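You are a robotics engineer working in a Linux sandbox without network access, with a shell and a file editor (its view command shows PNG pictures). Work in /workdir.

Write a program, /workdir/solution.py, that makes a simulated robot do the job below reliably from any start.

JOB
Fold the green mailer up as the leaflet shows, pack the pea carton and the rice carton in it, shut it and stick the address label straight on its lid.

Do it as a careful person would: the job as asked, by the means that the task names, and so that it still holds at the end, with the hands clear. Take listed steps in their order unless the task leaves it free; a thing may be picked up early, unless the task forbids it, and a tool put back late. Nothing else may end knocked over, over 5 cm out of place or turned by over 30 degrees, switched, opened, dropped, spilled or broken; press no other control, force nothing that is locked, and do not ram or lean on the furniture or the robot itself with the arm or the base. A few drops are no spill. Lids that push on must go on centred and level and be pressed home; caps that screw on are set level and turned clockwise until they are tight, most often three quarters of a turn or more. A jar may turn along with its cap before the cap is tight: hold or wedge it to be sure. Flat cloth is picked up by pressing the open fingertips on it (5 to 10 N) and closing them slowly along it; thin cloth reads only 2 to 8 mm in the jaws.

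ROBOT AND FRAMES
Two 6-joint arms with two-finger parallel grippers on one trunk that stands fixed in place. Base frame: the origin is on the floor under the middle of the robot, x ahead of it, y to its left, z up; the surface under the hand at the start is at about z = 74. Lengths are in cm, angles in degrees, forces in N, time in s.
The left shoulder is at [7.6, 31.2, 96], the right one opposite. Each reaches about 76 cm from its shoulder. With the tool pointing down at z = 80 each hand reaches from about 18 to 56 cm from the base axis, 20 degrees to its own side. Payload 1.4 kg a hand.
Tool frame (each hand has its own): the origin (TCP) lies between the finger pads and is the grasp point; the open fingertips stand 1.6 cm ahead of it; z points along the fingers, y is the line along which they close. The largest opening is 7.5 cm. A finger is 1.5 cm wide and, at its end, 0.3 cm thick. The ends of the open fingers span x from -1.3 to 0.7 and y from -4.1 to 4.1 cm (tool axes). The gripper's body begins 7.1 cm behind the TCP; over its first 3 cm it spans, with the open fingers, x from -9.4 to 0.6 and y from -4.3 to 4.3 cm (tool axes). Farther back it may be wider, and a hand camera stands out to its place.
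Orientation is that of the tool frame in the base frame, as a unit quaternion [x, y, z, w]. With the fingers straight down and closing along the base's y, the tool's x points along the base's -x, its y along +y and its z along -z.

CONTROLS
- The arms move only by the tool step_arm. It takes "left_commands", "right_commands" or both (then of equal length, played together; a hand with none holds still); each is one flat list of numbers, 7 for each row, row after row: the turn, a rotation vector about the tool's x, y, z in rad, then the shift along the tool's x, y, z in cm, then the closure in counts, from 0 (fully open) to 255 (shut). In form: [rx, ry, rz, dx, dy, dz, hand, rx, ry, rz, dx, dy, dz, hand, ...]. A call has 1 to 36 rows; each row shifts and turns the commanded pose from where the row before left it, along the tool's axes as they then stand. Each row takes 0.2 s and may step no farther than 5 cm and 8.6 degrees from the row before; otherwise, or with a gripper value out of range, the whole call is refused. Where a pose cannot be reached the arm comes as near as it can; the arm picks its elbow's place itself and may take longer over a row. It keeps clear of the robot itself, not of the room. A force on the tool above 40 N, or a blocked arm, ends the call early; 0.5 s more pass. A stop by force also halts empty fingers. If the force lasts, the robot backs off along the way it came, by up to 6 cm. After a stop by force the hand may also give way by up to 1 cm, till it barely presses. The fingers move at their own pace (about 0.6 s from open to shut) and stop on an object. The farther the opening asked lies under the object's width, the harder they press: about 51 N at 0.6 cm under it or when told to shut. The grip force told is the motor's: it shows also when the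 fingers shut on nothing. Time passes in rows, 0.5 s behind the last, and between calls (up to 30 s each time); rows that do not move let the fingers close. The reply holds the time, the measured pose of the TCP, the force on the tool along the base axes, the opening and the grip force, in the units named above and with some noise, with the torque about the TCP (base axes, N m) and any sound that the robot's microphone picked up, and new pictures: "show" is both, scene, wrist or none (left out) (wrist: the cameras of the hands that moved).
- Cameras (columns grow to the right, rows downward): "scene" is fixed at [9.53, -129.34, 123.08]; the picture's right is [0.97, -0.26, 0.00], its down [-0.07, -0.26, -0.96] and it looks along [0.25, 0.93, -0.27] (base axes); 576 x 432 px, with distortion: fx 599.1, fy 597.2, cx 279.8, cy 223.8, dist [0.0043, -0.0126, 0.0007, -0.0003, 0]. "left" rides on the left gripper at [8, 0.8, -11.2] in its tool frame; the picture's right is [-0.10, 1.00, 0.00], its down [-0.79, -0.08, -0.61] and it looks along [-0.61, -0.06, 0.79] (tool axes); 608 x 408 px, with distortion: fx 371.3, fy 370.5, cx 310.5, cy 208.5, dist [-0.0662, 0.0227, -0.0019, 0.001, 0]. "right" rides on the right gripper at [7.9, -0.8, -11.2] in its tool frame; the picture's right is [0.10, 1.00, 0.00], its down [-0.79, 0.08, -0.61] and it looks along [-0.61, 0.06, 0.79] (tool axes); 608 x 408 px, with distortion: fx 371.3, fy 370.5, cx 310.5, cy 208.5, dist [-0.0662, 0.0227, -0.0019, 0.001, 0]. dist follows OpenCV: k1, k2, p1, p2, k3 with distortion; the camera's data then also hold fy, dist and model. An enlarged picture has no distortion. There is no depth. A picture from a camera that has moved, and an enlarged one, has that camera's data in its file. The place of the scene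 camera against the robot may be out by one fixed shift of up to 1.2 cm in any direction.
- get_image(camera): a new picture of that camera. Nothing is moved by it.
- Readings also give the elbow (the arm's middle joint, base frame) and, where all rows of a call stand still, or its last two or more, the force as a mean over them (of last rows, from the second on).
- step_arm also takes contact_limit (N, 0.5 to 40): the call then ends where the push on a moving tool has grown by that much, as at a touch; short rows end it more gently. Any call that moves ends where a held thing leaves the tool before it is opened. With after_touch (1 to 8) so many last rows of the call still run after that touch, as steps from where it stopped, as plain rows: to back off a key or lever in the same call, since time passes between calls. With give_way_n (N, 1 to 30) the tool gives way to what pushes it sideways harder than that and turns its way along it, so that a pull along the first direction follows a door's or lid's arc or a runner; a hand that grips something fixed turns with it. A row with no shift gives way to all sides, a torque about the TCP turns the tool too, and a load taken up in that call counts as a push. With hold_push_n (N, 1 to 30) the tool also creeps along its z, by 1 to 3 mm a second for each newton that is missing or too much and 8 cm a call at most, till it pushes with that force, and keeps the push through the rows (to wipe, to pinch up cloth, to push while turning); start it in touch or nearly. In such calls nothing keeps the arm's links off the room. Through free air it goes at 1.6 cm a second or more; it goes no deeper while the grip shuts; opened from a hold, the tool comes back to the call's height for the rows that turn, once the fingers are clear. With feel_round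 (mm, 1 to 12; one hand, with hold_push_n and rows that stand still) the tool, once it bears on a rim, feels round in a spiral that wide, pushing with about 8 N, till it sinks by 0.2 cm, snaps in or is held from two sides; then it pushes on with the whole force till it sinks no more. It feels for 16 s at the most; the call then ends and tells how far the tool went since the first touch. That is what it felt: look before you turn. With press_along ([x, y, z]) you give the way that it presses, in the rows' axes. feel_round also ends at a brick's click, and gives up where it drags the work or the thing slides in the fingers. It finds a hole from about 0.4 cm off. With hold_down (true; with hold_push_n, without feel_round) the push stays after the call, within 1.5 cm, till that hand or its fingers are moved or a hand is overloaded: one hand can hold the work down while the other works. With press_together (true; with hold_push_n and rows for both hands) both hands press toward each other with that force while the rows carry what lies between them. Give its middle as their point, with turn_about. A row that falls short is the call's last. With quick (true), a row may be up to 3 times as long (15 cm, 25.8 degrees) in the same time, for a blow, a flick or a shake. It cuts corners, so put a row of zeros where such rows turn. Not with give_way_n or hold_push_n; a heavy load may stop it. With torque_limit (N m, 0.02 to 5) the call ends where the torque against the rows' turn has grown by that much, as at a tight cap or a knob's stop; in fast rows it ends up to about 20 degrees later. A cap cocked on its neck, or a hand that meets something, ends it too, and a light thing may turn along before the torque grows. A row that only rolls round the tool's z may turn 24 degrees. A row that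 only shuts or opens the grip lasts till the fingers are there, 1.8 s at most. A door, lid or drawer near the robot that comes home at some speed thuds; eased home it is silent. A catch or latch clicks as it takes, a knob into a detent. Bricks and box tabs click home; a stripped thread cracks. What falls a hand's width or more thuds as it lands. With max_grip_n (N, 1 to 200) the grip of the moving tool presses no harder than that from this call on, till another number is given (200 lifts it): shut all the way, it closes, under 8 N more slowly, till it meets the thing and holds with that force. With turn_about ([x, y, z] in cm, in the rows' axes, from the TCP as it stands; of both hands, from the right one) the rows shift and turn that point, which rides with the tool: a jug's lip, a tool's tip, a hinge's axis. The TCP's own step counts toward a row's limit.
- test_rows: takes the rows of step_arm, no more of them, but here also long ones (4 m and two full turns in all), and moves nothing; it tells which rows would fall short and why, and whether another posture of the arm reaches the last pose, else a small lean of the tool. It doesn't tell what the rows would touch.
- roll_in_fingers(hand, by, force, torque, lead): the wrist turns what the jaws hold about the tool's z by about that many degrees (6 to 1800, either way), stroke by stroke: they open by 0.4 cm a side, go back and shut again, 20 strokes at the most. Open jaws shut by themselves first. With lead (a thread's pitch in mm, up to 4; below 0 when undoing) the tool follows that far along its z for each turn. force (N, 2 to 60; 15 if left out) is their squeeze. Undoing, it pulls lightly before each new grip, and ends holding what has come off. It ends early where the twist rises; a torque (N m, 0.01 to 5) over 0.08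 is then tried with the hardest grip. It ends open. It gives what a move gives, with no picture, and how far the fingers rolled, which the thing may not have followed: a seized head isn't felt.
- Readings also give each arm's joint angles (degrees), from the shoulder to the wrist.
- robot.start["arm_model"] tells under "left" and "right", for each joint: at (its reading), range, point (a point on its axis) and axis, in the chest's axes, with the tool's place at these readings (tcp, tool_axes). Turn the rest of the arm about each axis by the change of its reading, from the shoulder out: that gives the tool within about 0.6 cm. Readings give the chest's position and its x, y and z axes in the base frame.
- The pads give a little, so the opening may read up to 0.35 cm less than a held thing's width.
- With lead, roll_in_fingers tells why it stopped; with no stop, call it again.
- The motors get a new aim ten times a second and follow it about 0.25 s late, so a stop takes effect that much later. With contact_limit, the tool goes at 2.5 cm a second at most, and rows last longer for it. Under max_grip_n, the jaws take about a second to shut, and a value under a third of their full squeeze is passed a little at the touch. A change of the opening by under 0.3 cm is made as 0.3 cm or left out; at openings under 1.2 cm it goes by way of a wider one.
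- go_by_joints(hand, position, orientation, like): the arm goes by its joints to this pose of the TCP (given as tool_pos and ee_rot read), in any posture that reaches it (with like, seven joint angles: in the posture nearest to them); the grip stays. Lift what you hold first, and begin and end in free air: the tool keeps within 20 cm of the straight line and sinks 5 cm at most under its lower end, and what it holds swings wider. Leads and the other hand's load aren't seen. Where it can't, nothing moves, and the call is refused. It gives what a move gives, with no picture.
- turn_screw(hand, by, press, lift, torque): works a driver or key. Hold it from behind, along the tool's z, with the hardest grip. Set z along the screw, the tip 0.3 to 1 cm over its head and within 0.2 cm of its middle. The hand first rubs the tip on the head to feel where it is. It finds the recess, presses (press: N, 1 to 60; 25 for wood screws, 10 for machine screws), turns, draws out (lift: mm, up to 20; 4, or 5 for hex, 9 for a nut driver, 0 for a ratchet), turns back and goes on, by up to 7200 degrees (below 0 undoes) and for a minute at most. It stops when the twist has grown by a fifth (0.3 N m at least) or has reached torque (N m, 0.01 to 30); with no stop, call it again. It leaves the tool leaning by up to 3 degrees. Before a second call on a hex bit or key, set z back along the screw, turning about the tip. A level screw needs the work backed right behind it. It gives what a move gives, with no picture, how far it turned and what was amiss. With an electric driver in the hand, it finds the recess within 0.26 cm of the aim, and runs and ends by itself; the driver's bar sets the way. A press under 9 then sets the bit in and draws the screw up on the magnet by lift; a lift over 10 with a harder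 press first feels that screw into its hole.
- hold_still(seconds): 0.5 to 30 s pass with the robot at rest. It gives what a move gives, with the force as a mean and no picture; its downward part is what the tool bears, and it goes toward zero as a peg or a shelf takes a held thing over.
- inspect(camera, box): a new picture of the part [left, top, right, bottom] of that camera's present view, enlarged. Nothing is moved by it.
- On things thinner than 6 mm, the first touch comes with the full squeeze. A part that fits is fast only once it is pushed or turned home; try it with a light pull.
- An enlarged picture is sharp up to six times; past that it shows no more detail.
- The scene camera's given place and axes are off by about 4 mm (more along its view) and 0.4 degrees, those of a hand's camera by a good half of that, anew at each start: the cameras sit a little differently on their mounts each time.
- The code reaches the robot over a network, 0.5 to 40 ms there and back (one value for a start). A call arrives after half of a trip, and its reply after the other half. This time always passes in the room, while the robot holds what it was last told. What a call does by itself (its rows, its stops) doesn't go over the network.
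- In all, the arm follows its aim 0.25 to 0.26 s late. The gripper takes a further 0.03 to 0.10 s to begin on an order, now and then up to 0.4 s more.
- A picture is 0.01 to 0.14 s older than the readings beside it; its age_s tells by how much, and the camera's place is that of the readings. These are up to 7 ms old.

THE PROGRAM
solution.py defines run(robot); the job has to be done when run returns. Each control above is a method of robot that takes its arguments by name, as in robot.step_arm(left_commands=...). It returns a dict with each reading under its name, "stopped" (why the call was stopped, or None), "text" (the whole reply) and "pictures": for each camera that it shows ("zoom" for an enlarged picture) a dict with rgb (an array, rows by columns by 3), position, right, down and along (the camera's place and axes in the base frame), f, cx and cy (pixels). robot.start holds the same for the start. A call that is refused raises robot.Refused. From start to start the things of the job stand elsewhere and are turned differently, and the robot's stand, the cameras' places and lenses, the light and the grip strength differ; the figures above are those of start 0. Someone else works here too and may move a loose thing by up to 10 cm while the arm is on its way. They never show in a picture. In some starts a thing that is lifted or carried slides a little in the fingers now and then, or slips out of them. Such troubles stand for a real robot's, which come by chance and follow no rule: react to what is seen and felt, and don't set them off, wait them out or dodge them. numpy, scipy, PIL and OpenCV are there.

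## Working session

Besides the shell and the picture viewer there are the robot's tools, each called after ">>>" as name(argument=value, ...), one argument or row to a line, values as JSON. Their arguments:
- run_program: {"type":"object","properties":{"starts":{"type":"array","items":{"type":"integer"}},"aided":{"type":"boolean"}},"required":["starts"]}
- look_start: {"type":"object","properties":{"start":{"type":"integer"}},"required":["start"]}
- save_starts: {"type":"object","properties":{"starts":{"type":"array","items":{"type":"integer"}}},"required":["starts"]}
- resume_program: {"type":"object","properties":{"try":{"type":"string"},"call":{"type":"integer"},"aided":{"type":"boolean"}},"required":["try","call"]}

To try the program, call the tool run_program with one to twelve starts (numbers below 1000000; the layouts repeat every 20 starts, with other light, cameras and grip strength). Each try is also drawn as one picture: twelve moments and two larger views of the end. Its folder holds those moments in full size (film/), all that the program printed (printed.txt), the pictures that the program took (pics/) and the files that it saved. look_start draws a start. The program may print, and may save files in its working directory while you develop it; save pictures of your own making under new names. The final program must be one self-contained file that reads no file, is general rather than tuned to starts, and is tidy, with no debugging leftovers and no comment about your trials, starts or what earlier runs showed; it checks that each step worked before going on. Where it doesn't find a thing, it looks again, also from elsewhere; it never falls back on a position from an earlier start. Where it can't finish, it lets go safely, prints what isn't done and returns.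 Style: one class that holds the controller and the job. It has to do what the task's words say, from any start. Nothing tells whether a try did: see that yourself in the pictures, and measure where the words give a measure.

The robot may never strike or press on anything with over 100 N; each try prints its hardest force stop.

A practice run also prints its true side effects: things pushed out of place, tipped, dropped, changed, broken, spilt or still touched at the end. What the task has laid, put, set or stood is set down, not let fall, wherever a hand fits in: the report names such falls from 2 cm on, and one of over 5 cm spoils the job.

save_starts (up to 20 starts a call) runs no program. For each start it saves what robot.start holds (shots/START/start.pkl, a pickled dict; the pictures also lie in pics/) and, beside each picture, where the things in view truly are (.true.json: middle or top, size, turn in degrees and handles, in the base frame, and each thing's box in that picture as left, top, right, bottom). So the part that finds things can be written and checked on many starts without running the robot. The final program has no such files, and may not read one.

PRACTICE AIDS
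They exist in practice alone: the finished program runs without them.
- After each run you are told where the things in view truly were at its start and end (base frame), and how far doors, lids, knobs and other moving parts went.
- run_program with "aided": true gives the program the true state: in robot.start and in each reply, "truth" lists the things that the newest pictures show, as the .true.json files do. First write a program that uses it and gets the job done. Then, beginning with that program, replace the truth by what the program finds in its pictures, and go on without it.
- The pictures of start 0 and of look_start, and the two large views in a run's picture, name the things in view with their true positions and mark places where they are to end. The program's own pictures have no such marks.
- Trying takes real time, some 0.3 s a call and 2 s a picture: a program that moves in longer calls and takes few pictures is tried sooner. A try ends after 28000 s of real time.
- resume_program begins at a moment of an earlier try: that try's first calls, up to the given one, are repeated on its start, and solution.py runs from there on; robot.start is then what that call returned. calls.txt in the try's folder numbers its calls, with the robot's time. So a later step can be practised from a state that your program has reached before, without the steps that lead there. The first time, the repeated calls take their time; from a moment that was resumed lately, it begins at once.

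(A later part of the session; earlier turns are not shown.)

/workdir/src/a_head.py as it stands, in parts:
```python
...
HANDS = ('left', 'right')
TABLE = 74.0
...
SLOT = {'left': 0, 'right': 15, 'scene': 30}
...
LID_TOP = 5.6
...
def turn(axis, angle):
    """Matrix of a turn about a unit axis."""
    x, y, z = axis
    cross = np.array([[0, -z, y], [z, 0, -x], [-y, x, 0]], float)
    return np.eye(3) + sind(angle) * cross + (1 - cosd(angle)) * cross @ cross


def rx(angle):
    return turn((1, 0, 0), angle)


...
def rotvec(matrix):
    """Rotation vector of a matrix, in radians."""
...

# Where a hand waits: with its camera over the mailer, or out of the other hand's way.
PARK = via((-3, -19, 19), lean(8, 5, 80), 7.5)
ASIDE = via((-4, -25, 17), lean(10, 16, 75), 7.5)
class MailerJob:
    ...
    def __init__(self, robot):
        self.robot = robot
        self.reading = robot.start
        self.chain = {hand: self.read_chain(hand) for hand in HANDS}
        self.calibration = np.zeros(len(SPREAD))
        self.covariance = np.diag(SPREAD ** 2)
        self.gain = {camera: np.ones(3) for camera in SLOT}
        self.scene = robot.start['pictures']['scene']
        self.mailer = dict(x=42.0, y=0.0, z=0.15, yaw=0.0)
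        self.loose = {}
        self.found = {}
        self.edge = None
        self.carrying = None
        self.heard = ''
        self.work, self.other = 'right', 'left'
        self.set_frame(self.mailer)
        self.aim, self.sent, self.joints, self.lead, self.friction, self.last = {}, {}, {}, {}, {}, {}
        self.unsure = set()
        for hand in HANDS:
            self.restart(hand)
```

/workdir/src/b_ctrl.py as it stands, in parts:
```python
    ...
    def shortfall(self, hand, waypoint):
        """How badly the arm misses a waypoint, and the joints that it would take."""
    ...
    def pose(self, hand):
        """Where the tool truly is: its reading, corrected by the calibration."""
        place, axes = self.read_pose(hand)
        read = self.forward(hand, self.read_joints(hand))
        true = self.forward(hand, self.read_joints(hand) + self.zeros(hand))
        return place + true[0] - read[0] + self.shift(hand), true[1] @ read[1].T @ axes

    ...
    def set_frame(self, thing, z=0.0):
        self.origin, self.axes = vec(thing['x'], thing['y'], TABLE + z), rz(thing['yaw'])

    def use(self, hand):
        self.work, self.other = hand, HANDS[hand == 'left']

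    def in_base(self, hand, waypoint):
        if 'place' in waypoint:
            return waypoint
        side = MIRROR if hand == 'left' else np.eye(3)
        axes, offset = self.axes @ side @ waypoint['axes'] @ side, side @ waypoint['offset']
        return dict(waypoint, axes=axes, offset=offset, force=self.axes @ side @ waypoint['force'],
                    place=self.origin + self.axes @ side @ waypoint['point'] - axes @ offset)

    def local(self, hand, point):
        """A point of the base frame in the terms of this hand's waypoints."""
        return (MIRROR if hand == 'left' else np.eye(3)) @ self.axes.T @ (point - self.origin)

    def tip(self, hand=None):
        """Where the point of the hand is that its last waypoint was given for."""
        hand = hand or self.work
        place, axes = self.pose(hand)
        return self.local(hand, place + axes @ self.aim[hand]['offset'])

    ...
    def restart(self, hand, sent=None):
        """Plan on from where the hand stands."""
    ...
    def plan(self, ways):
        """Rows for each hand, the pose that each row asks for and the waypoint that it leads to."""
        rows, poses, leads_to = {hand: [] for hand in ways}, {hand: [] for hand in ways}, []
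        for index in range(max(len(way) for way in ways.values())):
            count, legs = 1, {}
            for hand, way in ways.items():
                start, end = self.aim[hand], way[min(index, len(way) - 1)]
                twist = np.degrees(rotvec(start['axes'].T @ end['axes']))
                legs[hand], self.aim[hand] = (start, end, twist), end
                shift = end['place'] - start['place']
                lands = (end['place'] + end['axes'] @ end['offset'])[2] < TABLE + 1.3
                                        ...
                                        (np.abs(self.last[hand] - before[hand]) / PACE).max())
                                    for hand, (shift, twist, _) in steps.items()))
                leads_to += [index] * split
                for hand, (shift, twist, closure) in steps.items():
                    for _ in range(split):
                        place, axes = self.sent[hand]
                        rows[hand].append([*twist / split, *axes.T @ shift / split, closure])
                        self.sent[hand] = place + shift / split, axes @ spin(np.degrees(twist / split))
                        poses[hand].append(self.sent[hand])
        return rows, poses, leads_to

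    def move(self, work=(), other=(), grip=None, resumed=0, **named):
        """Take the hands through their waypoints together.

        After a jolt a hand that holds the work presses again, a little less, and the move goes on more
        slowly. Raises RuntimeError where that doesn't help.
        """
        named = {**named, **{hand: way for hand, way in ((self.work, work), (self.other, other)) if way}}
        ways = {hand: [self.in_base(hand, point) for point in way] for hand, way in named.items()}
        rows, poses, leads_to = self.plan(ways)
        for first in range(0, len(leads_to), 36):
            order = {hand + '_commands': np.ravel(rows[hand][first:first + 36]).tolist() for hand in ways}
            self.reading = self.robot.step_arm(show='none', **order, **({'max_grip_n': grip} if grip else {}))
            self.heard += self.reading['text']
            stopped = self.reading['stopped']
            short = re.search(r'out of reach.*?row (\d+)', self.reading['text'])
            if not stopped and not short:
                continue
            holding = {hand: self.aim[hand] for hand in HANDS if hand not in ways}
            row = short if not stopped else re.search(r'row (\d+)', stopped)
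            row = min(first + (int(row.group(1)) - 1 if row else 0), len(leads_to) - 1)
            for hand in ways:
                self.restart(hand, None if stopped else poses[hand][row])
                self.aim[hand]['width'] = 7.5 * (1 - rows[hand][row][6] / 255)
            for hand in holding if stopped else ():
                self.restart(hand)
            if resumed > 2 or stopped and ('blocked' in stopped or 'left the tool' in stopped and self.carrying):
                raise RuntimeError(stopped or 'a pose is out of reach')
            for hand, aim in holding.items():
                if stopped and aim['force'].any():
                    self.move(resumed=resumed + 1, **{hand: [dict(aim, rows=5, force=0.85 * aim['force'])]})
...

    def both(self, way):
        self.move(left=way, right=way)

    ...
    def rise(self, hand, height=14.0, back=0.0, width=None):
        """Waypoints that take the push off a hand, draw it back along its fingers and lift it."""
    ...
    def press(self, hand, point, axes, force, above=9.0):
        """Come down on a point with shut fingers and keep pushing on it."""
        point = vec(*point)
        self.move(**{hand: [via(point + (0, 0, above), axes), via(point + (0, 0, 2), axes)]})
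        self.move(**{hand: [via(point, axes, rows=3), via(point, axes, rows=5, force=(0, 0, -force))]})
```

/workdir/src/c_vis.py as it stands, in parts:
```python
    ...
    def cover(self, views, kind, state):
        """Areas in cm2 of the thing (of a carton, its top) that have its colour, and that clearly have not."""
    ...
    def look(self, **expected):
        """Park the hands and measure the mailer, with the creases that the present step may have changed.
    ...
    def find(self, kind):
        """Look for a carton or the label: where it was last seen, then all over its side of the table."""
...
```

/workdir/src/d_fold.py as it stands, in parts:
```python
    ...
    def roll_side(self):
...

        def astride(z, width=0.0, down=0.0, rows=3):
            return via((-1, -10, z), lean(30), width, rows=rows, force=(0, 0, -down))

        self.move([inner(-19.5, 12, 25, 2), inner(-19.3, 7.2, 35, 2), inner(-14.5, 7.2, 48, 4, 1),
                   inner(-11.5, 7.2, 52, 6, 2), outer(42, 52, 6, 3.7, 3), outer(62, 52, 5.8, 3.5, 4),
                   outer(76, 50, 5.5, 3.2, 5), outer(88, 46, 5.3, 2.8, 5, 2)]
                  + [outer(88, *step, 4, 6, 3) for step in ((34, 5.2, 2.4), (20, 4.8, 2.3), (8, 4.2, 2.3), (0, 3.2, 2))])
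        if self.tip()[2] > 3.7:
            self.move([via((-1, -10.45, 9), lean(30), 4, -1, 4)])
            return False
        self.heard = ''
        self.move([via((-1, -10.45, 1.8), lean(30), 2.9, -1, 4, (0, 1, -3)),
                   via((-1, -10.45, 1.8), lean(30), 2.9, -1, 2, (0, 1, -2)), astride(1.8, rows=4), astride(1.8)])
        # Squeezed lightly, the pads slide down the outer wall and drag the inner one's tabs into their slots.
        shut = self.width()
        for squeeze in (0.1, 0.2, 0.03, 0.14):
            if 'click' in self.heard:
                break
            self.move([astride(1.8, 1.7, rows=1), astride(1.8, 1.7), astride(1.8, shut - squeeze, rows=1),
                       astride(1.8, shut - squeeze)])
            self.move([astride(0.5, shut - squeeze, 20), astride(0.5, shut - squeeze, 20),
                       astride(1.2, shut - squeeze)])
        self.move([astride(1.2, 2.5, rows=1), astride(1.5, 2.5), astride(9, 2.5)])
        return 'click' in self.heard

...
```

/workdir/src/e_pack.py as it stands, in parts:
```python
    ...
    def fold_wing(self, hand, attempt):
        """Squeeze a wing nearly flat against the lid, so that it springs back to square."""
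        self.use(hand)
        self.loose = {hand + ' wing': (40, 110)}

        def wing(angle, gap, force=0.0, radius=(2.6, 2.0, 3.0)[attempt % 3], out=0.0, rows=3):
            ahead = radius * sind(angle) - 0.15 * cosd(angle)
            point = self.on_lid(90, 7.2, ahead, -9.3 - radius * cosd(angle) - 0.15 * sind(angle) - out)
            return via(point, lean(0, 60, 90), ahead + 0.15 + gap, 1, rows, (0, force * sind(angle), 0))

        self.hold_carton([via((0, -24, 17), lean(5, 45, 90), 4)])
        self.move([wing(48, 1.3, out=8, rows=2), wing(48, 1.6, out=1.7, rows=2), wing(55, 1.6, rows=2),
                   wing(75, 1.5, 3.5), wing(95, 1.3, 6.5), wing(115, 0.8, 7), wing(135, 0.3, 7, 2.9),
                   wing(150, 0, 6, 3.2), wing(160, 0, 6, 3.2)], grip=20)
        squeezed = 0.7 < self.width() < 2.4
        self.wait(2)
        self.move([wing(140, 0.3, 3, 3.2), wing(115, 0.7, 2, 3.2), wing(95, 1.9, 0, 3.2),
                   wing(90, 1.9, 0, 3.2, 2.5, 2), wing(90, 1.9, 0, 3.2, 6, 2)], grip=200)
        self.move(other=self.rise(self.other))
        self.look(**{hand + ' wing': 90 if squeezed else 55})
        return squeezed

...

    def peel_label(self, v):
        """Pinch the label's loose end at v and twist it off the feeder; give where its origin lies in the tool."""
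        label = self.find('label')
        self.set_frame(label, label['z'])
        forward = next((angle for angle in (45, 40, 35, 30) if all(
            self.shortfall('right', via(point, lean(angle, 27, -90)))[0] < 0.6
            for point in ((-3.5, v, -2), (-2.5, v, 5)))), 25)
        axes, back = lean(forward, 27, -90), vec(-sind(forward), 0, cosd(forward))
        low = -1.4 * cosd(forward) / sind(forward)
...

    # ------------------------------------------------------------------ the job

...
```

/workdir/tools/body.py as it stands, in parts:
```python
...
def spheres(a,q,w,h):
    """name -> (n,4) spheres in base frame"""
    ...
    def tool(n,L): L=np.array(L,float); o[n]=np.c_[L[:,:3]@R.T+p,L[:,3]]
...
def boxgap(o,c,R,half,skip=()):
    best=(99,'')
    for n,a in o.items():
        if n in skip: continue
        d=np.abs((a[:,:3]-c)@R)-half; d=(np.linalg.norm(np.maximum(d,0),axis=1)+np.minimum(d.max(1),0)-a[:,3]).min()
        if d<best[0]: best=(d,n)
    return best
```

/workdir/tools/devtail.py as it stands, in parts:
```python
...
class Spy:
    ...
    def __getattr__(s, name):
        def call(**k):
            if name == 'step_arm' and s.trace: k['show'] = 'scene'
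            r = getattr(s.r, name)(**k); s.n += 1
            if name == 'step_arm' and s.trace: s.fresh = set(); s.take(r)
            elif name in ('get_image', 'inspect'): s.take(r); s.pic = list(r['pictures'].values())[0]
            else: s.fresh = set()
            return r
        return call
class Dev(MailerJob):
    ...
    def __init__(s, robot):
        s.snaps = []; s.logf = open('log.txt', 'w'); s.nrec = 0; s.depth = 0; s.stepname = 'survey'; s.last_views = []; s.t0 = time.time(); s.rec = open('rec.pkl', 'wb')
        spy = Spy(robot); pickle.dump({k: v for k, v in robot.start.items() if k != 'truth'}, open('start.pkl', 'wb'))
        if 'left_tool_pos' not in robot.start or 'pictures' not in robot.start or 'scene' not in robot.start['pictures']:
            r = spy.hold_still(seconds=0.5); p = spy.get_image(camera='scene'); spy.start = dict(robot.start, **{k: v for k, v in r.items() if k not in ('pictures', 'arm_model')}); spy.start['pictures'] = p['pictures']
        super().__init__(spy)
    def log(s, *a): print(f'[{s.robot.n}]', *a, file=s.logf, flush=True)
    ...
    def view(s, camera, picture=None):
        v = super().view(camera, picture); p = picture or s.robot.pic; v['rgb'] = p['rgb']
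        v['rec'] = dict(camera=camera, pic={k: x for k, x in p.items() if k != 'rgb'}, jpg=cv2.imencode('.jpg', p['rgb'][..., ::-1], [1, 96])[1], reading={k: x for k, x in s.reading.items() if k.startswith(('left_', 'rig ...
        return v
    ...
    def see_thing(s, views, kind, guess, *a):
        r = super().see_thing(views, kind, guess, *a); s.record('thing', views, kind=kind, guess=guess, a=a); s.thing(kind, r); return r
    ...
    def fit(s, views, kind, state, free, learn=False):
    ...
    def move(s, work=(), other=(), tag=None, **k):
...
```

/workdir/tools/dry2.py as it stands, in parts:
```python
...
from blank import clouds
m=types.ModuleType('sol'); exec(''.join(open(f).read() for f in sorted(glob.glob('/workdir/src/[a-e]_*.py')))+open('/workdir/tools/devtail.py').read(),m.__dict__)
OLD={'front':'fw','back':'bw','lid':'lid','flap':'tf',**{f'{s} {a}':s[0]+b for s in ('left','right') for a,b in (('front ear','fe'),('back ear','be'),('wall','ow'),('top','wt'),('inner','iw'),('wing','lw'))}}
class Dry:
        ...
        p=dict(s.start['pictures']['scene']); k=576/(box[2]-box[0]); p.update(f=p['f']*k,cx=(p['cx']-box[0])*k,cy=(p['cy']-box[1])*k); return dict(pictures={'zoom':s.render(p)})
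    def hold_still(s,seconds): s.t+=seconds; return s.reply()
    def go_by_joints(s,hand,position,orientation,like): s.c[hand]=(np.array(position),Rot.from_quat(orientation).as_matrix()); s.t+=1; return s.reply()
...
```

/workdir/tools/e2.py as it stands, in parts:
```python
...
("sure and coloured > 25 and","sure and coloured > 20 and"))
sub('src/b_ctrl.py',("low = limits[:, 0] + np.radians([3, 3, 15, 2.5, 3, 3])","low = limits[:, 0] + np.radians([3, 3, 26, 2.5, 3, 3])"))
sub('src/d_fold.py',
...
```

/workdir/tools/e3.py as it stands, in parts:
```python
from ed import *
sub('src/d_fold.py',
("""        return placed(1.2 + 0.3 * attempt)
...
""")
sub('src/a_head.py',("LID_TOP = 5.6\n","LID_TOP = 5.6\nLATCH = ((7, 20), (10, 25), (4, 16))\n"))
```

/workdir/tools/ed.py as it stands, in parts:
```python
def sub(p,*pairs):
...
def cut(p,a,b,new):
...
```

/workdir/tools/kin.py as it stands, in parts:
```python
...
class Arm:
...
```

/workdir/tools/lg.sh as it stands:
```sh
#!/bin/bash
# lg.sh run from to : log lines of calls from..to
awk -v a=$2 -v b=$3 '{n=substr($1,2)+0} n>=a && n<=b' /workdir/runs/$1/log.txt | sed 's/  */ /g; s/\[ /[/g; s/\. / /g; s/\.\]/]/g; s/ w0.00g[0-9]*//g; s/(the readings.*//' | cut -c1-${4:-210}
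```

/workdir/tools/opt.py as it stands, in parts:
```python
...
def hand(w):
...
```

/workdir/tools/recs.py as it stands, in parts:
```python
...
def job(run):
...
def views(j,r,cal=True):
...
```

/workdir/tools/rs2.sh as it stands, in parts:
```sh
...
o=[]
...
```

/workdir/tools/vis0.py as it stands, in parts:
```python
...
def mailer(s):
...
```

```bash
cd /workdir/tools; python3 - <<'E'
from ed import *
cut('src/e_pack.py',"    def peel_label(self, v):","    # ------------------------------------------------------------------ the job",'''    def label_grip(self, v):
        """The lean with which the hand gets at the label's loose end without meeting its own arm."""
        choices = []
        for forward in (45, 35, 25):
            for inward, yaw in ((27, -90), (18, -90), (9, -90), (0, -90), (40, 90), (55, 90), (70, 90)):
                axes, lower = lean(forward, inward, yaw), np.sign(yaw)
                way = [via((-5.5, v, 8), axes, 4, lower), via((-5.5, v, -2), axes, 4, lower),
                       via((-1, v, 1), turn(TWIST_AXIS, -17) @ axes), via((-2, v, 8), axes)]
                miss = max(weight * self.shortfall('right', point)[0] for weight, point in zip((0.3, 1, 1, 0.3), way))
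                choices.append((10 * miss + 0.15 * (45 - forward) + 0.05 * abs(inward - 27), (forward, inward, yaw), way))
        choices.sort(key=lambda choice: choice[0])
        return next((grip for _, grip, way in choices if self.is_free('right', way)), choices[0][1])

    def peel_label(self, v):
        """Pinch the label's loose end at v and twist it off the feeder.

        Gives the hand's inward lean and yaw and where the label's origin lies in the tool, or None.
        """
        label = self.find('label')
        self.set_frame(label, label['z'])
        forward, inward, yaw = self.label_grip(v)
        axes, back, lower = lean(forward, inward, yaw), vec(-sind(forward), 0, cosd(forward)), np.sign(yaw)
        low = -1.4 * cosd(forward) / sind(forward)
        width = min((1.4 - low) / sind(forward), 7.5)
        self.move([via((-5.5, v, 8), axes, width, lower), via((-5.5, v, 2), axes, width, lower, 4)])
        seen = self.see_thing([self.view('right')], 'label', label)
        if not seen or np.hypot(seen['x'] - label['x'], seen['y'] - label['y']) > 2:
            self.move([via((-5.5, v, 10), axes, width, lower)])
            return None
        self.set_frame(seen, seen['z'])
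        self.move([via((-5, v, low), axes, width, lower, 2), via((-1.95, v, low), axes, width, lower, 3),
                   via((-1.75, v, 1), axes, width - 1, lower, 4), via(1.4 * back + (0, v, 0), axes, 0.6, rows=5),
                   via(1.2 * back + (0, v, 0), axes, 0.6, rows=2, force=-back)])
        point = self.tip()
        self.move([via(point, axes, 0.6, rows=2), via(point, axes, rows=7)])
        point, (tcp, tool) = self.tip(), self.pose('right')
        for twist in (-11, -17, -24, 19):
            self.move([via(point + (0, 0, 0.3), turn(TWIST_AXIS, twist) @ axes, rows=5) for _ in range(2)]
                      + [via(point + (0, 0, 1.8), axes, rows=rows) for rows in (5, 2)])
            if self.tip()[2] - point[2] > 1.2:
                self.move([via(point + (-1, 0, 8), axes)])
                return inward, yaw, tool.T @ (self.origin - tcp)
            self.move([via(point, axes, rows=3)])
        self.move([via(point, axes, 2, rows=4), via(point + 5 * back, axes, 2, rows=3), via((-5.5, v, 10), axes, 2)])
        return None

    def label_in_hand(self, origin):
        """The state of the carried label, or None if it isn't there."""
        views, (tcp, tool) = [self.view(camera) for camera in SLOT], self.pose('right')
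        x, y, z = tcp + tool @ origin - (0, 0, TABLE)
        state = max((dict(x=x, y=y, z=z, yaw=self.mailer['yaw'] + yaw, pitch=pitch, bend=-max(pitch - 30, 0))
                     for pitch in range(-30, 61, 10) for yaw in (-12, -6, 0, 6, 12)),
                    key=lambda tried: self.cover(views, 'label', tried) @ (1, -1))
        state = self.fit(views, 'label', state, dict(x=0.8, y=0.8, z=0.6, yaw=8, pitch=12, roll=6, bend=10))[0]
        return state if self.cover(views[:1], 'label', state)[0] > 20 else None

    def stick_label(self, attempt):
        """Lay the label on the lid, far edge first, and press it on with the other hand."""
        self.use('right')
        self.loose = {'lid': (60, 90)}
        self.move([via((-3, -26, 19), lean(10, 0, 20), 7.5)], [ASIDE])
        v = (-2.2, -3.3)[attempt % 2]
        held = self.peel_label(v)
        self.set_frame(self.mailer)
        if not held:
            return False
        inward, yaw, origin = held
        hinge = vec(-1.4, -2, LID_TOP)
        forward = min(range(65, 30, -5), key=lambda angle: 0.05 * (65 - angle) + sum(
            self.shortfall('right', via(hinge + (-1, v, z), lean(angle, inward, yaw)))[0] for z in (0.5, 8)))
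        axes, back = lean(forward, inward, yaw), vec(-sind(forward), 0, cosd(forward))
        self.move([via(hinge + (-1, -12, 11), lean(45, inward, yaw)), via(hinge + (-1, v, 8), axes, rows=6)],
                  [via((1, -12, 25), lean(0, 27, 85), 7.5)])
        label = self.label_in_hand(origin)
        if label is None:
            self.move([via(hinge + (-1, -14, 12), lean(30, inward, yaw))], [ASIDE])
            return False
        straighten = rx(-np.clip(label['roll'], -8, 8)) @ rz(self.mailer['yaw'] - label['yaw'])
        grip = straighten @ (self.tip() - self.local('right', vec(label['x'], label['y'], TABLE + label['z'])))
        axes = straighten @ axes

        def laid(angle, above=0.0, force=0.0):
            point = hinge + grip + vec(6.15 * (1 - cosd(angle)), 0, 6.15 * sind(angle) + above)
            return via(point, axes, rows=3, force=(0, 0, -force))

        def dab(u, v, axes):
            return [via((u, v, LID_TOP + up), axes, rows=rows, force=(0, 0, -force)) for up, rows, force in (
                (2, 1, 0), (0, 2, 0), (0, 3, 8), (0, 2, 8), (0, 2, 0), (2, 1, 0))]

        pitch, pressing = max(label['pitch'], 0), lean(0, 42, 90)
        self.move([laid(pitch, 1.5)] + [laid(angle, 0.1) for angle in np.linspace(pitch, 0, 4)] + [laid(0, force=1)],
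                  [via((3, -8, 15), pressing)])
        self.move(other=dab(3.2, 2, pressing) + dab(0.6, -1.4, pressing))
        self.press(self.other, (0.8, 2, LID_TOP), pressing, 10, 2)
        point = self.tip()
        self.move([via(point, axes, 1, rows=4), via(point + 4.5 * back, axes, 1, rows=5),
                   via((-10, -12, 15), lean(40, inward, yaw), 1), via((-6, -24, 18), lean(15, 16, 0), 7.5), ASIDE])
        self.move(other=self.rise(self.other, 8))
        for spots in (((3.2, -1.4), (3.2, 5.4), (0.2, 5.4)), ((-3, 5.4), (-3, 2), (-3, -1.4))):
            self.move(other=[point for spot in spots for point in dab(*spot, lean(8, 25, 90))])
        self.move(other=self.rise(self.other))
        self.look()
        x, y, _ = self.origin + self.axes @ hinge
        stuck = self.see_thing([self.view(hand) for hand in HANDS], 'label',
                               dict(x=x, y=y, z=LID_TOP, yaw=self.mailer['yaw']))
        if not stuck or abs(stuck['yaw'] - self.mailer['yaw']) > 10:
            print('The label may not lie straight on the lid.')
        return True

''')
sub('src/a_head.py',("# Where a hand waits","# A twist about this axis of the label peels it off the feeder.\nTWIST_AXIS = vec(0.63, 0.454, -0.63)\n\n# Where a hand waits"))
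sub('src/b_ctrl.py',("self.restart(hand, None if stopped else poses[hand][row])","self.restart(hand)"),
("rows, poses, leads_to = self.plan(ways)","rows, leads_to = self.plan(ways)"),
('''"""Rows for each hand, the pose that each row asks for and the waypoint that it leads to."""
        rows, poses, leads_to = {hand: [] for hand in ways}, {hand: [] for hand in ways}, []''','''"""Rows for each hand, and the waypoint that each row leads to."""
        rows, leads_to = {hand: [] for hand in ways}, []'''),
("                        poses[hand].append(self.sent[hand])\n        return rows, poses, leads_to","        return rows, leads_to"),
("    def both(self, way):",'''    def is_free(self, hand, way):
        """Whether the robot finds that the arm can pass the waypoints without meeting itself."""
        rows, (place, axes) = [], self.sent[hand]
        for goal in (self.in_base(hand, point) for point in way):
            rows += [*rotvec(axes.T @ goal['axes']), *axes.T @ (goal['place'] - place), 0]
            place, axes = goal['place'], goal['axes']
        return 'would meet' not in self.robot.test_rows(**{hand + '_commands': [float(x) for x in rows]})['text']

    def both(self, way):'''))
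sub('tools/devtail.py',("            else: s.fresh = set()\n","            else: s.fresh = set()\n            if name == 'test_rows': print('TEST', r['text'][:150], file=open('tests.txt', 'a'))\n"))
sub('tools/dry2.py',("    def hold_still(","    def test_rows(s,**k): return dict(text='')\n    def hold_still("))
E
cat e_lab2.py; cat ed.py; cat > lab4.py <<'E'
from recs import *
from body import *
lean,via,vec,sind,cosd,rz=m.lean,m.via,m.vec,m.sind,m.cosd,m.rz
j=job('077_start102'); A=Arm(j.robot.start,'right')
for box in [(44.8,-11.6,-3),(40,-12,0),(44.8,0,0),(39.5,5,0),(43,4,12)]:
  j.set_frame(dict(zip(('x','y','yaw'),box))); print(box)
  for i,y in ((27,-90),(0,-90),(40,90),(70,90)):
    o=[]
    for f in (65,55,45,35):
        S=[j.shortfall('right',via((-2.4,-4.2,z),lean(f,i,y))) for z in (6,14)]
        g=min(boxgap(spheres(A,s[1],0,'right'),np.array([5,0,82.5]),np.eye(3),np.array([12,45,2.5]),('upper','fore'))[0] for s in S)
        o.append(f'{f}: {S[0][0]:.1f} {S[1][0]:.1f} g{g:.0f}')
    print('  ',i,y,o)
  print('   left',j.shortfall('left',via((1,-12,25),lean(0,27,85)))[0].round(1),j.shortfall('left',via((3.2,2,5.6),lean(0,42,90)))[0].round(1),j.shortfall('left',via((3.2,5.4,5.6),lean(8,25,90)))[0].round(1))
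E
python3 lab4.py
```

```text
def run(robot):
    j = Dev(robot); j.survey(); j.use('right'); j.stepname = 'label'
    for v in (-2.2, -3.3):
        origin = j.peel_label(v); print('peel', v, origin is not None, j.robot.n)
        if origin is not None: break
    else: return
    j.mailer.update(x=41, y=-3, yaw=0); j.set_frame(j.mailer)
    axes, hinge = lean(38, 27, -90), vec(-1.4, -2, LID_TOP)
    j.move([via(hinge + (-1, -10, 10), axes), via(hinge + (0, -2, 8), axes, rows=4)])
    print(j.label_in_hand(origin))
def sub(p,*pairs):
    p='/workdir/'+p; s=open(p).read()
    for a,b in pairs:
        assert s.count(a)==1,(p,a,s.count(a)); s=s.replace(a,b)
    open(p,'w').write(s)
def cut(p,a,b,new):
    p='/workdir/'+p; s=open(p).read(); i=s.index(a); k=s.index(b,i) if b else len(s); open(p,'w').write(s[:i]+new+s[k:])
(44.8, -11.6, -3)
   27 -90 ['65: 1.0 0.0 g4', '55: 0.0 0.0 g6', '45: 0.0 0.0 g10', '35: 0.0 0.0 g13']
   0 -90 ['65: 0.0 0.0 g3', '55: 0.0 0.0 g7', '45: 0.0 0.0 g10', '35: 0.0 0.0 g14']
   40 90 ['65: 1.6 0.0 g4', '55: 0.0 0.0 g6', '45: 0.0 0.0 g9', '35: 0.0 0.0 g13']
   70 90 ['65: 0.2 0.0 g5', '55: 0.0 0.0 g7', '45: 0.0 0.0 g10', '35: 0.0 0.0 g13']
   left 1.5 0.0 2.5
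(40, -12, 0)
   27 -90 ['65: 2.2 0.0 g3', '55: 0.0 0.0 g4', '45: 0.0 0.0 g7', '35: 0.0 0.0 g10']
   0 -90 ['65: 1.0 0.0 g2', '55: 0.0 0.0 g4', '45: 0.0 0.0 g8', '35: 0.0 0.0 g11']
   40 90 ['65: 2.9 1.5 g3', '55: 0.0 0.0 g3', '45: 0.0 0.0 g7', '35: 0.0 0.0 g10']
   70 90 ['65: 0.1 0.0 g2', '55: 0.0 0.0 g6', '45: 0.0 0.0 g8', '35: 0.0 0.0 g10']
   left 0.0 0.0 0.1
(44.8, 0, 0)
   27 -90 ['65: 0.0 0.0 g4', '55: 0.0 0.0 g7', '45: 0.0 0.0 g10', '35: 0.0 0.0 g14']
   0 -90 ['65: 0.0 0.0 g4', '55: 1.2 1.2 g8', '45: 2.1 2.1 g11', '35: 2.5 2.5 g15']
   40 90 ['65: 0.0 0.0 g3', '55: 0.0 0.0 g6', '45: 0.0 0.0 g10', '35: 0.0 0.0 g13']
   70 90 ['65: 1.2 0.0 g6', '55: 0.0 0.0 g7', '45: 0.0 0.0 g9', '35: 0.0 0.0 g11']
   left 0.0 0.0 0.0
(39.5, 5, 0)
   27 -90 ['65: 0.0 0.0 g1', '55: 0.0 0.0 g4', '45: 0.9 0.9 g7', '35: 1.8 1.8 g10']
   0 -90 ['65: 2.4 2.4 g1', '55: 4.1 4.1 g4', '45: 5.2 5.2 g7', '35: 5.8 5.8 g9']
   40 90 ['65: 0.0 0.0 g1', '55: 0.0 0.0 g4', '45: 0.0 0.0 g7', '35: 0.0 0.0 g9']
   70 90 ['65: 2.6 0.0 g3', '55: 1.1 0.0 g3', '45: 0.0 0.0 g4', '35: 0.0 0.0 g7']
   left 0.0 0.0 0.0
(43, 4, 12)
   27 -90 ['65: 0.0 0.0 g5', '55: 0.0 0.0 g8', '45: 0.0 0.0 g12', '35: 0.0 0.0 g15']
   0 -90 ['65: 0.0 0.0 g4', '55: 0.0 0.0 g8', '45: 0.0 0.0 g11', '35: 0.0 0.0 g14']
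   40 90 ['65: 0.0 0.0 g3', '55: 0.0 0.0 g7', '45: 0.0 0.0 g11', '35: 0.0 0.0 g14']
   70 90 ['65: 0.0 0.0 g8', '55: 0.0 0.0 g10', '45: 0.0 0.0 g12', '35: 0.0 0.0 g15']
   left 0.0 0.0 0.0
```

```bash
cd /workdir/tools; python3 - <<'E'
from ed import *
sub('src/e_pack.py',("min(range(65, 30, -5), key=lambda angle: 0.05 * (65 - angle)","min(range(58, 35, -5), key=lambda angle: -0.05 * angle"),
("        self.look(**{hand + ' wing': 90 if squeezed else 55})\n        return squeezed","        self.look(**{hand + ' wing': 90 if squeezed else 55})\n        return self.mailer[hand + ' wing'] > 84"))
sub('src/d_fold.py',("""        if self.tip()[2] > 3.7:
            self.move([via((-1, -10.45, 9), lean(30), 4, -1, 4)])
            return False
""","""        if self.tip()[2] > 3.7 or self.width() > 3.6:
            self.move([via((-1, -10.45, 3), lean(30), 5, -1, 3), via((-1, -10.45, 11), lean(30), 5, -1, 4)])
            return False
"""),("""        for squeeze in (0.1, 0.2, 0.03, 0.14):
            if 'click' in self.heard:""","""        for squeeze in (0.1, 0.2, 0.03, 0.14):
            if 'click' in self.heard or shut > 1.6:"""),
("        self.move([astride(1.2, 2.5, rows=1), astride(1.5, 2.5), astride(9, 2.5)])","        self.move([astride(z, shut + 1.6, rows=rows) for z, rows in ((1.2, 1), (1.5, 3), (9, 3))])"))
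sub('tools/devtail.py',("            if name == 'test_rows':","            if r.get('stopped'): s.log('   STOP', r['stopped'][:130])\n            if name == 'test_rows':"),
("spy = Spy(robot);","spy = Spy(robot); spy.log = lambda *a: print(f'[{spy.n}]', *a, file=s.logf, flush=True);"))
E
cd ..; tools/rs2.sh "j.TRACE=True; j.SPLIT={'shut_lid','fold_ears'}; j.SNAP={'stick_label','roll_side'}" - 077_start111:15_0:15 077_start105:14_0:14 077_start102:5_0:5 077_start105:6_0:6 077_start108:6_0:6
```

```text
077_start111 313 634.2
077_start105 310 663.7
077_start102 158 279.8
077_start105 147 304.0
077_start108 161 322.3
```

>>> resume_program(
  try="077_start102",
  call=158,
  aided=true,
)

```text
start 102: the program ran to its end; ended at 348 s after 77 calls; force stops 0; side effects: none; picture: runs/082_start102/film.png
truly, at the start (base frame, cm): green mailer middle [48.4, -8.8, 74.1], turned -129.0 degrees; pea carton middle [51.5, 21.0, 76.3], turned -82.0 degrees; green mailer inside top [48.7, -9.1, 74.3], turned -129.0 degrees; rice carton middle [62.4, 22.0, 76.3], turned -89.0 degrees; address label middle [46.7, -54.3, 82.4], turned -76.0 degrees; green mailer right front ear middle [33.6, -13.2, 74.1], turned to -0.0 degrees (shut 90.0, open 0.0); green mailer right wall top middle [38.2, -21.2, 74.1], turned to 0.0 degrees (shut 90.0, open 0.0); green mailer right inner wall middle [36.4, -23.5, 74.1], turned to 0.0 degrees (shut 90.0, open 0.0); green mailer right outer wall middle [40.1, -18.9, 74.1], turned to 0.0 degrees (shut 90.0, open 0.0); green mailer front wall middle [41.6, -3.3, 74.1], turned to 0.0 degrees (shut 90.0, open 0.0); green mailer right back ear middle [47.0, -24.2, 74.1], turned to 0.0 degrees (shut 90.0, open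 0.0); green mailer back wall middle [55.2, -14.4, 74.1], turned to -0.0 degrees (shut 90.0, open 0.0); green mailer right lid wing middle [55.0, -28.6, 74.1], turned to 0.0 degrees (shut 90.0, open 0.0); green mailer left front ear middle [49.7, 6.5, 74.1], turned to -0.0 degrees (shut 90.0, open 0.0); green mailer left outer wall middle [56.6, 1.2, 74.1], turned to 0.0 degrees (shut 90.0, open 0.0); green mailer lid middle [61.9, -19.9, 74.1], turned to 0.0 degrees (shut 90.0, open 0.0)
truly, at the end (base frame, cm): green mailer middle [44.9, -11.6, 74.1], turned -93.0 degrees; pea carton middle [52.0, 27.7, 76.3], turned -86.0 degrees; green mailer inside top [45.3, -11.6, 74.3], turned -93.0 degrees; rice carton middle [62.4, 22.0, 76.3], turned -89.0 degrees; address label middle [46.7, -54.3, 82.4], turned -76.0 degrees; green mailer left lid wing middle [55.4, -1.0, 85.0], turned to 2.6 degrees (shut 90.0, open 0.0); green mailer right lid wing middle [54.3, -23.2, 85.0], turned to -0.0 degrees (shut 90.0, open 0.0); green mailer left front ear middle [42.0, -1.3, 76.7], turned to 87.1 degrees (shut 90.0, open 0.0); green mailer right front ear middle [41.0, -21.4, 76.7], turned to 89.5 degrees (shut 90.0, open 0.0); green mailer left inner wall middle [45.9, 7.3, 74.2], turned to 0.2 degrees (shut 90.0, open 0.0); green mailer left back ear middle [50.0, -1.1, 77.4], turned to 73.2 degrees (shut 90.0, open 0.0); green mailer left wall top middle [45.8, 4.4, 74.2], turned to 0.0 degrees (shut 90.0, open 0.0); green mailer right inner wall middle [43.9, -30.5, 74.2], turned to 0.1 degrees (shut 90.0, open 0.0); green mailer right back ear middle [48.8, -22.1, 77.4], turned to 84.1 degrees (shut 90.0, open 0.0); green mailer right wall top middle [44.1, -27.6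, 74.2], turned to 0.1 degrees (shut 90.0, open 0.0); green mailer left outer wall middle [45.6, 1.4, 74.2], turned to 0.0 degrees (shut 90.0, open 0.0)
truly, parts that move: green mailer right front ear turns from 90 (shut) to 0 (open) degrees: -0 at the start, -72.6 to 151.1 on the way, 89.5 at the end; green mailer right wall top turns from 90 (shut) to 0 (open) degrees: 0 at the start, -0.3 to 0.1 on the way, 0.1 at the end; green mailer right inner wall turns from 90 (shut) to 0 (open) degrees: 0 at the start, 0 to 0.3 on the way, 0.1 at the end; green mailer right outer wall turns from 90 (shut) to 0 (open) degrees: 0 at the start, 0 to 0.2 on the way, 0 at the end; green mailer front wall turns from 90 (shut) to 0 (open) degrees: 0 at the start, 0 to 159 on the way, 89.9 at the end; green mailer right back ear turns from 90 (shut) to 0 (open) degrees: 0 at the start, -55.8 to 142.5 on the way, 84.1 at the end; green mailer back wall turns from 90 (shut) to 0 (open) degrees: -0 at the start, -0 to 155.1 on the way, 70.6 at the end; green mailer right lid wing turns from 90 (shut) to 0 (open) degrees: 0 at the start, 0 to 0.5 on the way, -0 at the end
```

>>> resume_program(
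  try="077_start111",
  call=313,
  aided=true,
)

```text
start 111: the program ran to its end; ended at 710 s after 45 calls; force stops 1, the hardest at 40 N; side effects: none; picture: runs/083_start111/film.png
truly, at the start (base frame, cm): green mailer middle [47.0, -12.1, 74.1], turned -62.0 degrees; pea carton middle [47.8, 35.8, 76.3], turned -155.0 degrees; green mailer inside top [47.4, -11.9, 74.3], turned -62.0 degrees; rice carton middle [51.9, 25.6, 76.3], turned -162.0 degrees; address label middle [39.5, -47.9, 82.4], turned -90.0 degrees; green mailer front wall middle [39.3, -16.2, 74.1], turned to 0.0 degrees (shut 90.0, open 0.0); green mailer left front ear middle [33.4, -4.9, 74.1], turned to -0.0 degrees (shut 90.0, open 0.0); green mailer left inner wall middle [38.3, 4.6, 74.1], turned to 0.0 degrees (shut 90.0, open 0.0); green mailer left wall top middle [39.6, 2.0, 74.1], turned to 0.0 degrees (shut 90.0, open 0.0); green mailer left outer wall middle [41.0, -0.6, 74.1], turned to 0.0 degrees (shut 90.0, open 0.0); green mailer right front ear middle [45.2, -27.4, 74.1], turned to -0.0 degrees (shut 90.0, open 0.0); green mailer left back ear middle [48.8, 3.2, 74.1], turned to 0.0 degrees (shut 90.0, open 0.0); green mailer right outer wall middle [53.1, -23.6, 74.1], turned to 0.0 degrees (shut 90.0, open 0.0); green mailer right wall top middle [54.4, -26.3, 74.1], turned to 0.0 degrees (shut 90.0, open 0.0); green mailer back wall middle [54.8, -8.0, 74.1], turned to -0.0 degrees (shut 90.0, open 0.0); green mailer right inner wall middle [55.8, -28.9, 74.1], turned to 0.0 degrees (shut 90.0, open 0.0)
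truly, at the end (base frame, cm): green mailer middle [44.4, -9.9, 74.1], turned -83.0 degrees; address label middle [45.3, -11.7, 79.4], turned -84.0 degrees; green mailer right wall top middle [45.7, -19.8, 79.5], turned to 80.6 degrees (shut 90.0, open 0.0); green mailer left wall top middle [43.1, 0.1, 79.5], turned to 85.7 degrees (shut 90.0, open 0.0); green mailer right outer wall middle [45.7, -20.1, 76.8], turned to 89.5 degrees (shut 90.0, open 0.0); green mailer right lid wing middle [45.5, -18.9, 77.3], turned to 91.2 degrees (shut 90.0, open 0.0); green mailer left outer wall middle [43.1, 0.4, 76.8], turned to 89.5 degrees (shut 90.0, open 0.0); green mailer right inner wall middle [45.6, -19.4, 77.0], turned to 98.5 degrees (shut 90.0, open 0.0); green mailer left lid wing middle [43.2, -0.8, 77.3], turned to 91.5 degrees (shut 90.0, open 0.0); green mailer left inner wall middle [43.2, -0.3, 76.9], turned to 93.5 degrees (shut 90.0, open 0.0); label feeder middle [43.2, -47.9, 78.6], turned -90.0 degrees; green mailer lid middle [44.5, -9.8, 79.2], turned to 91.5 degrees (shut 90.0, open 0.0); green mailer front wall middle [38.3, -10.6, 76.8], turned to 89.4 degrees (shut 90.0, open 0.0); green mailer tuck flap middle [38.6, -10.6, 76.7], turned to 88.0 degrees (shut 90.0, open 0.0); green mailer back wall middle [50.5, -9.1, 76.8], turned to 90.7 degrees (shut 90.0, open 0.0); parcel label board middle [48.1, -47.8, 75.9], turned -90.0 degrees
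truly, parts that move: green mailer front wall turns from 90 (shut) to 0 (open) degrees: 0 at the start, 0 to 159 on the way, 89.4 at the end; green mailer left front ear turns from 90 (shut) to 0 (open) degrees: -0 at the start, -72.7 to 151.5 on the way, 89.5 at the end; green mailer left inner wall turns from 90 (shut) to 0 (open) degrees: 0 at the start, -2.6 to 108.2 on the way, 93.5 at the end; green mailer left wall top turns from 90 (shut) to 0 (open) degrees: 0 at the start, -0.5 to 99.3 on the way, 85.7 at the end; green mailer left outer wall turns from 90 (shut) to 0 (open) degrees: 0 at the start, 0 to 90.5 on the way, 89.5 at the end; green mailer right front ear turns from 90 (shut) to 0 (open) degrees: -0 at the start, -72.7 to 151.8 on the way, 89.5 at the end; green mailer left back ear turns from 90 (shut) to 0 (open) degrees: 0 at the start, -33.3 to 149.6 on the way, 89.5 at the end; green mailer right outer wall turns from 90 (shut) to 0 (open) degrees: 0 at the start, 0 to 90.2 on the way, 89.5 at the end
```

>>> resume_program(
  try="077_start105",
  call=310,
  aided=true,
)

```text
start 105: the program ran to its end; ended at 708 s after 62 calls; force stops 2, the hardest at 40 N; side effects: none; picture: runs/084_start105/film.png
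truly, at the start (base frame, cm): green mailer middle [43.8, 0.2, 74.1], turned -121.0 degrees; pea carton middle [38.6, 35.6, 76.3], turned -95.0 degrees; green mailer inside top [44.2, 0.0, 74.3], turned -121.0 degrees; rice carton middle [49.5, 34.0, 76.3], turned -102.0 degrees; address label middle [40.7, -31.2, 82.4], turned -94.0 degrees; green mailer left front ear middle [43.0, 15.6, 74.1], turned to -0.0 degrees (shut 90.0, open 0.0); green mailer front wall middle [36.3, 4.8, 74.1], turned to 0.0 degrees (shut 90.0, open 0.0); label feeder middle [44.3, -31.5, 78.6], turned -94.0 degrees; green mailer left outer wall middle [50.6, 11.3, 74.1], turned to 0.0 degrees (shut 90.0, open 0.0); green mailer left wall top middle [52.1, 13.9, 74.1], turned to 0.0 degrees (shut 90.0, open 0.0); green mailer left inner wall middle [53.6, 16.4, 74.1], turned to 0.0 degrees (shut 90.0, open 0.0); parcel goods board middle [44.1, 34.8, 75.9], turned -98.0 degrees; parcel label board middle [49.2, -31.8, 75.9], turned -94.0 degrees; green mailer right front ear middle [29.8, -6.2, 74.1], turned to -0.0 degrees (shut 90.0, open 0.0); green mailer left back ear middle [57.8, 6.6, 74.1], turned to 0.0 degrees (shut 90.0, open 0.0); green mailer right inner wall middle [34.0, -16.0, 74.1], turned to 0.0 degrees (shut 90.0, open 0.0)
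truly, at the end (base frame, cm): green mailer middle [45.1, -0.5, 74.1], turned -95.0 degrees; address label middle [41.4, -28.2, 82.4], turned -109.0 degrees; green mailer right wall top middle [44.2, -10.5, 79.5], turned to 80.1 degrees (shut 90.0, open 0.0); green mailer left wall top middle [45.9, 9.5, 79.5], turned to 86.4 degrees (shut 90.0, open 0.0); label feeder middle [44.9, -29.4, 78.6], turned -109.0 degrees; green mailer right outer wall middle [44.2, -10.8, 76.8], turned to 89.6 degrees (shut 90.0, open 0.0); green mailer right lid wing middle [44.3, -9.6, 77.3], turned to 91.7 degrees (shut 90.0, open 0.0); green mailer right inner wall middle [44.3, -10.1, 77.0], turned to 99.0 degrees (shut 90.0, open 0.0); green mailer left outer wall middle [45.9, 9.8, 76.8], turned to 89.5 degrees (shut 90.0, open 0.0); green mailer left lid wing middle [45.8, 8.6, 77.3], turned to 91.6 degrees (shut 90.0, open 0.0); green mailer left inner wall middle [45.8, 9.1, 76.9], turned to 92.8 degrees (shut 90.0, open 0.0); green mailer lid middle [45.1, -0.5, 79.2], turned to 91.3 degrees (shut 90.0, open 0.0); parcel goods board middle [44.1, 34.8, 75.9], turned -98.0 degrees; green mailer front wall middle [38.9, 0.0, 76.8], turned to 89.5 degrees (shut 90.0, open 0.0); green mailer tuck flap middle [39.2, -0.1, 76.7], turned to 88.2 degrees (shut 90.0, open 0.0); parcel label board middle [49.4, -31.7, 75.9], turned -94.0 degrees
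truly, parts that move: green mailer left front ear turns from 90 (shut) to 0 (open) degrees: -0 at the start, -65.3 to 148.6 on the way, 89.5 at the end; green mailer front wall turns from 90 (shut) to 0 (open) degrees: 0 at the start, 0 to 156.7 on the way, 89.5 at the end; green mailer left outer wall turns from 90 (shut) to 0 (open) degrees: 0 at the start, 0 to 90.5 on the way, 89.5 at the end; green mailer left wall top turns from 90 (shut) to 0 (open) degrees: 0 at the start, -0.2 to 99.4 on the way, 86.4 at the end; green mailer left inner wall turns from 90 (shut) to 0 (open) degrees: 0 at the start, 0 to 109.7 on the way, 92.8 at the end; green mailer right front ear turns from 90 (shut) to 0 (open) degrees: -0 at the start, -65.3 to 153 on the way, 89.5 at the end; green mailer left back ear turns from 90 (shut) to 0 (open) degrees: 0 at the start, -31.7 to 146.8 on the way, 89.5 at the end; green mailer right inner wall turns from 90 (shut) to 0 (open) degrees: 0 at the start, -1 to 111.2 on the way, 99 at the end
```

```bash
ls -d /workdir/runs/08[2-9]*
```

```text
/workdir/runs/082_start102
/workdir/runs/083_start111
/workdir/runs/084_start105
```

```bash
cd /workdir; tools/lg.sh 083_start111 0 60 200 | grep -v "park" | sed 's/|| true.*|/|/; s/fw=.*|/|/'; cat runs/083_start111/printed.txt | tail -3; cat runs/083_start111/tests.txt
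```

```text
[4] STEP 15 stick_label 0 t 636.8 real 2
[5] stick_label L[-3.9 -25.1 17 ] d[0.1 -0.1 0 ] F[2 3 4] w7.50g0 a0 R[-3 -26.1 19 ] d[0 -0.1 0 ] F[-6 2 -2] w7.50g0 a0 >> x=44.5 y=-9.7 yaw=8 lt=86 rt=80 lfe=90 lw=90 rfe=90 lG=92 li=94 rw=90 rG=91 r
[7] look_down_at R[-7.8 -4.6 27.8] d[0 -0.1 -0.1] F[1 2 0] w7.50g0 a0 >> lid=91 fw=89 tf=88
[8] THING label err [-0.18 0.03 0.09] 0.1 true [39.5, -47.9, 82.4] -90.0 0 {}
[10] peel_label R[-5.5 -2.3 1.9] d[-0 -0.1 -0.1] F[0 1 2] w4.00g0 a0 
[11] THING label err [-0.48 -0.11 0.16] 0.4 true [39.5, -47.9, 82.4] -90.0 0 {}
[12] peel_label R[-0.8 -2.2 0.6] d[0 0 -0.2] F[0 2 1] w0.60g0 a0 >> addr[39.5, -47.9, 83.2]-90.0/0
[13] peel_label R[-0.7 -2.1 0.8] d[0.1 0.1 0.2] F[1 1 2] w0.01g54 a1 
[14] peel_label R[-0.6 -2 2.6] d[0.1 0 -0 ] F[0 0 -2] w0.01g56 a1 >> addr[39.8, -48.1, 84.4]-93.0/18
[15] peel_label R[-1.5 -2 8.8] d[0.2 0 0 ] F[1 1 -2] w0.01g55 a0 >> addr[38.0, -48.3, 88.8]-88.0/45
[16] stick_label L[1.1 -11.9 25.1] d[0.1 0.1 0.1] F[-3 -3 -2] w7.50g0 a0 R[-2.4 -4.1 13.5] d[-0 0.1 -0.1] F[-1 -1 1] w0.01g55 a0 >> bw=91 addr[44.6, -12.3, 85.2]-81.0/37
[20] THING label err [0.2 0.23 0.51] -5.4 true [44.6, -12.3, 85.2] -81.0 37 {'pitch': np.float64(35.7), 'roll': np.float64(-8.0), 'bend': np.float64(-4.9)}
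[20] doubt {'x': np.float64(0.24), 'y': np.float64(0.3), 'z': np.float64(0.18), 'yaw': np.float64(1.47), 'pitch': np.float64(1.05), 'roll': np.float64(1.13), 'bend': np.float64(3.08)} 60
[21] stick_label L[3.1 -8.1 15.2] d[0.1 -0.1 0.2] F[0 0 2] a0 R[-2 -4 6.8] d[0.2 -0 0.6] F[-1 -1 5] w0.01g55 a2 >> addr[45.4, -11.4, 80.6]-80.0/7
[23] stick_label L[0.1 -1.6 7.3] d[-0.5 -0.2 -0.3] F[2 3 -2] a1 
[25] stick_label.press L[0.8 2.1 8 ] d[-0 0.1 0.4] F[-5 -6 1] a1 
[26] stick_label.press L[0.6 1.9 5.8] d[-0.2 -0.1 0.2] F[2 1 13] a1 
[28] stick_label R[-4.2 -24.9 17 ] d[-0.2 0.1 -0 ] F[2 -2 1] w7.50g0 a0 >> addr[45.3, -11.7, 79.6]-84.0/2
[30] stick_label L[0.3 2.1 6.8] d[-0.1 0.1 -0.3] F[2 0 -2] a1 
[33] stick_label L[0.1 5.3 7.3] d[-0.1 -0.1 -0.3] F[-3 -4 -3] a0 
[36] stick_label L[-2.9 -1.3 7.4] d[0.1 0.1 -0.2] F[-3 -3 -2] a0 
[38] stick_label L[-2.7 -1.2 12.6] d[0.1 0.1 0 ] F[-1 0 -2] a0 
[43] LOOK True err 0.16 0.13 0.1 lid=96 b=0 | 44.4 -9.9 7
[45] THING label err [0.08 0.11 0.16] -0.6 true [45.3, -11.7, 79.4] -84.0 2 {}
[45] DONE stick_label | 44.4 -9.9 7
[45] END 709.6
TEST every row is in reach
```

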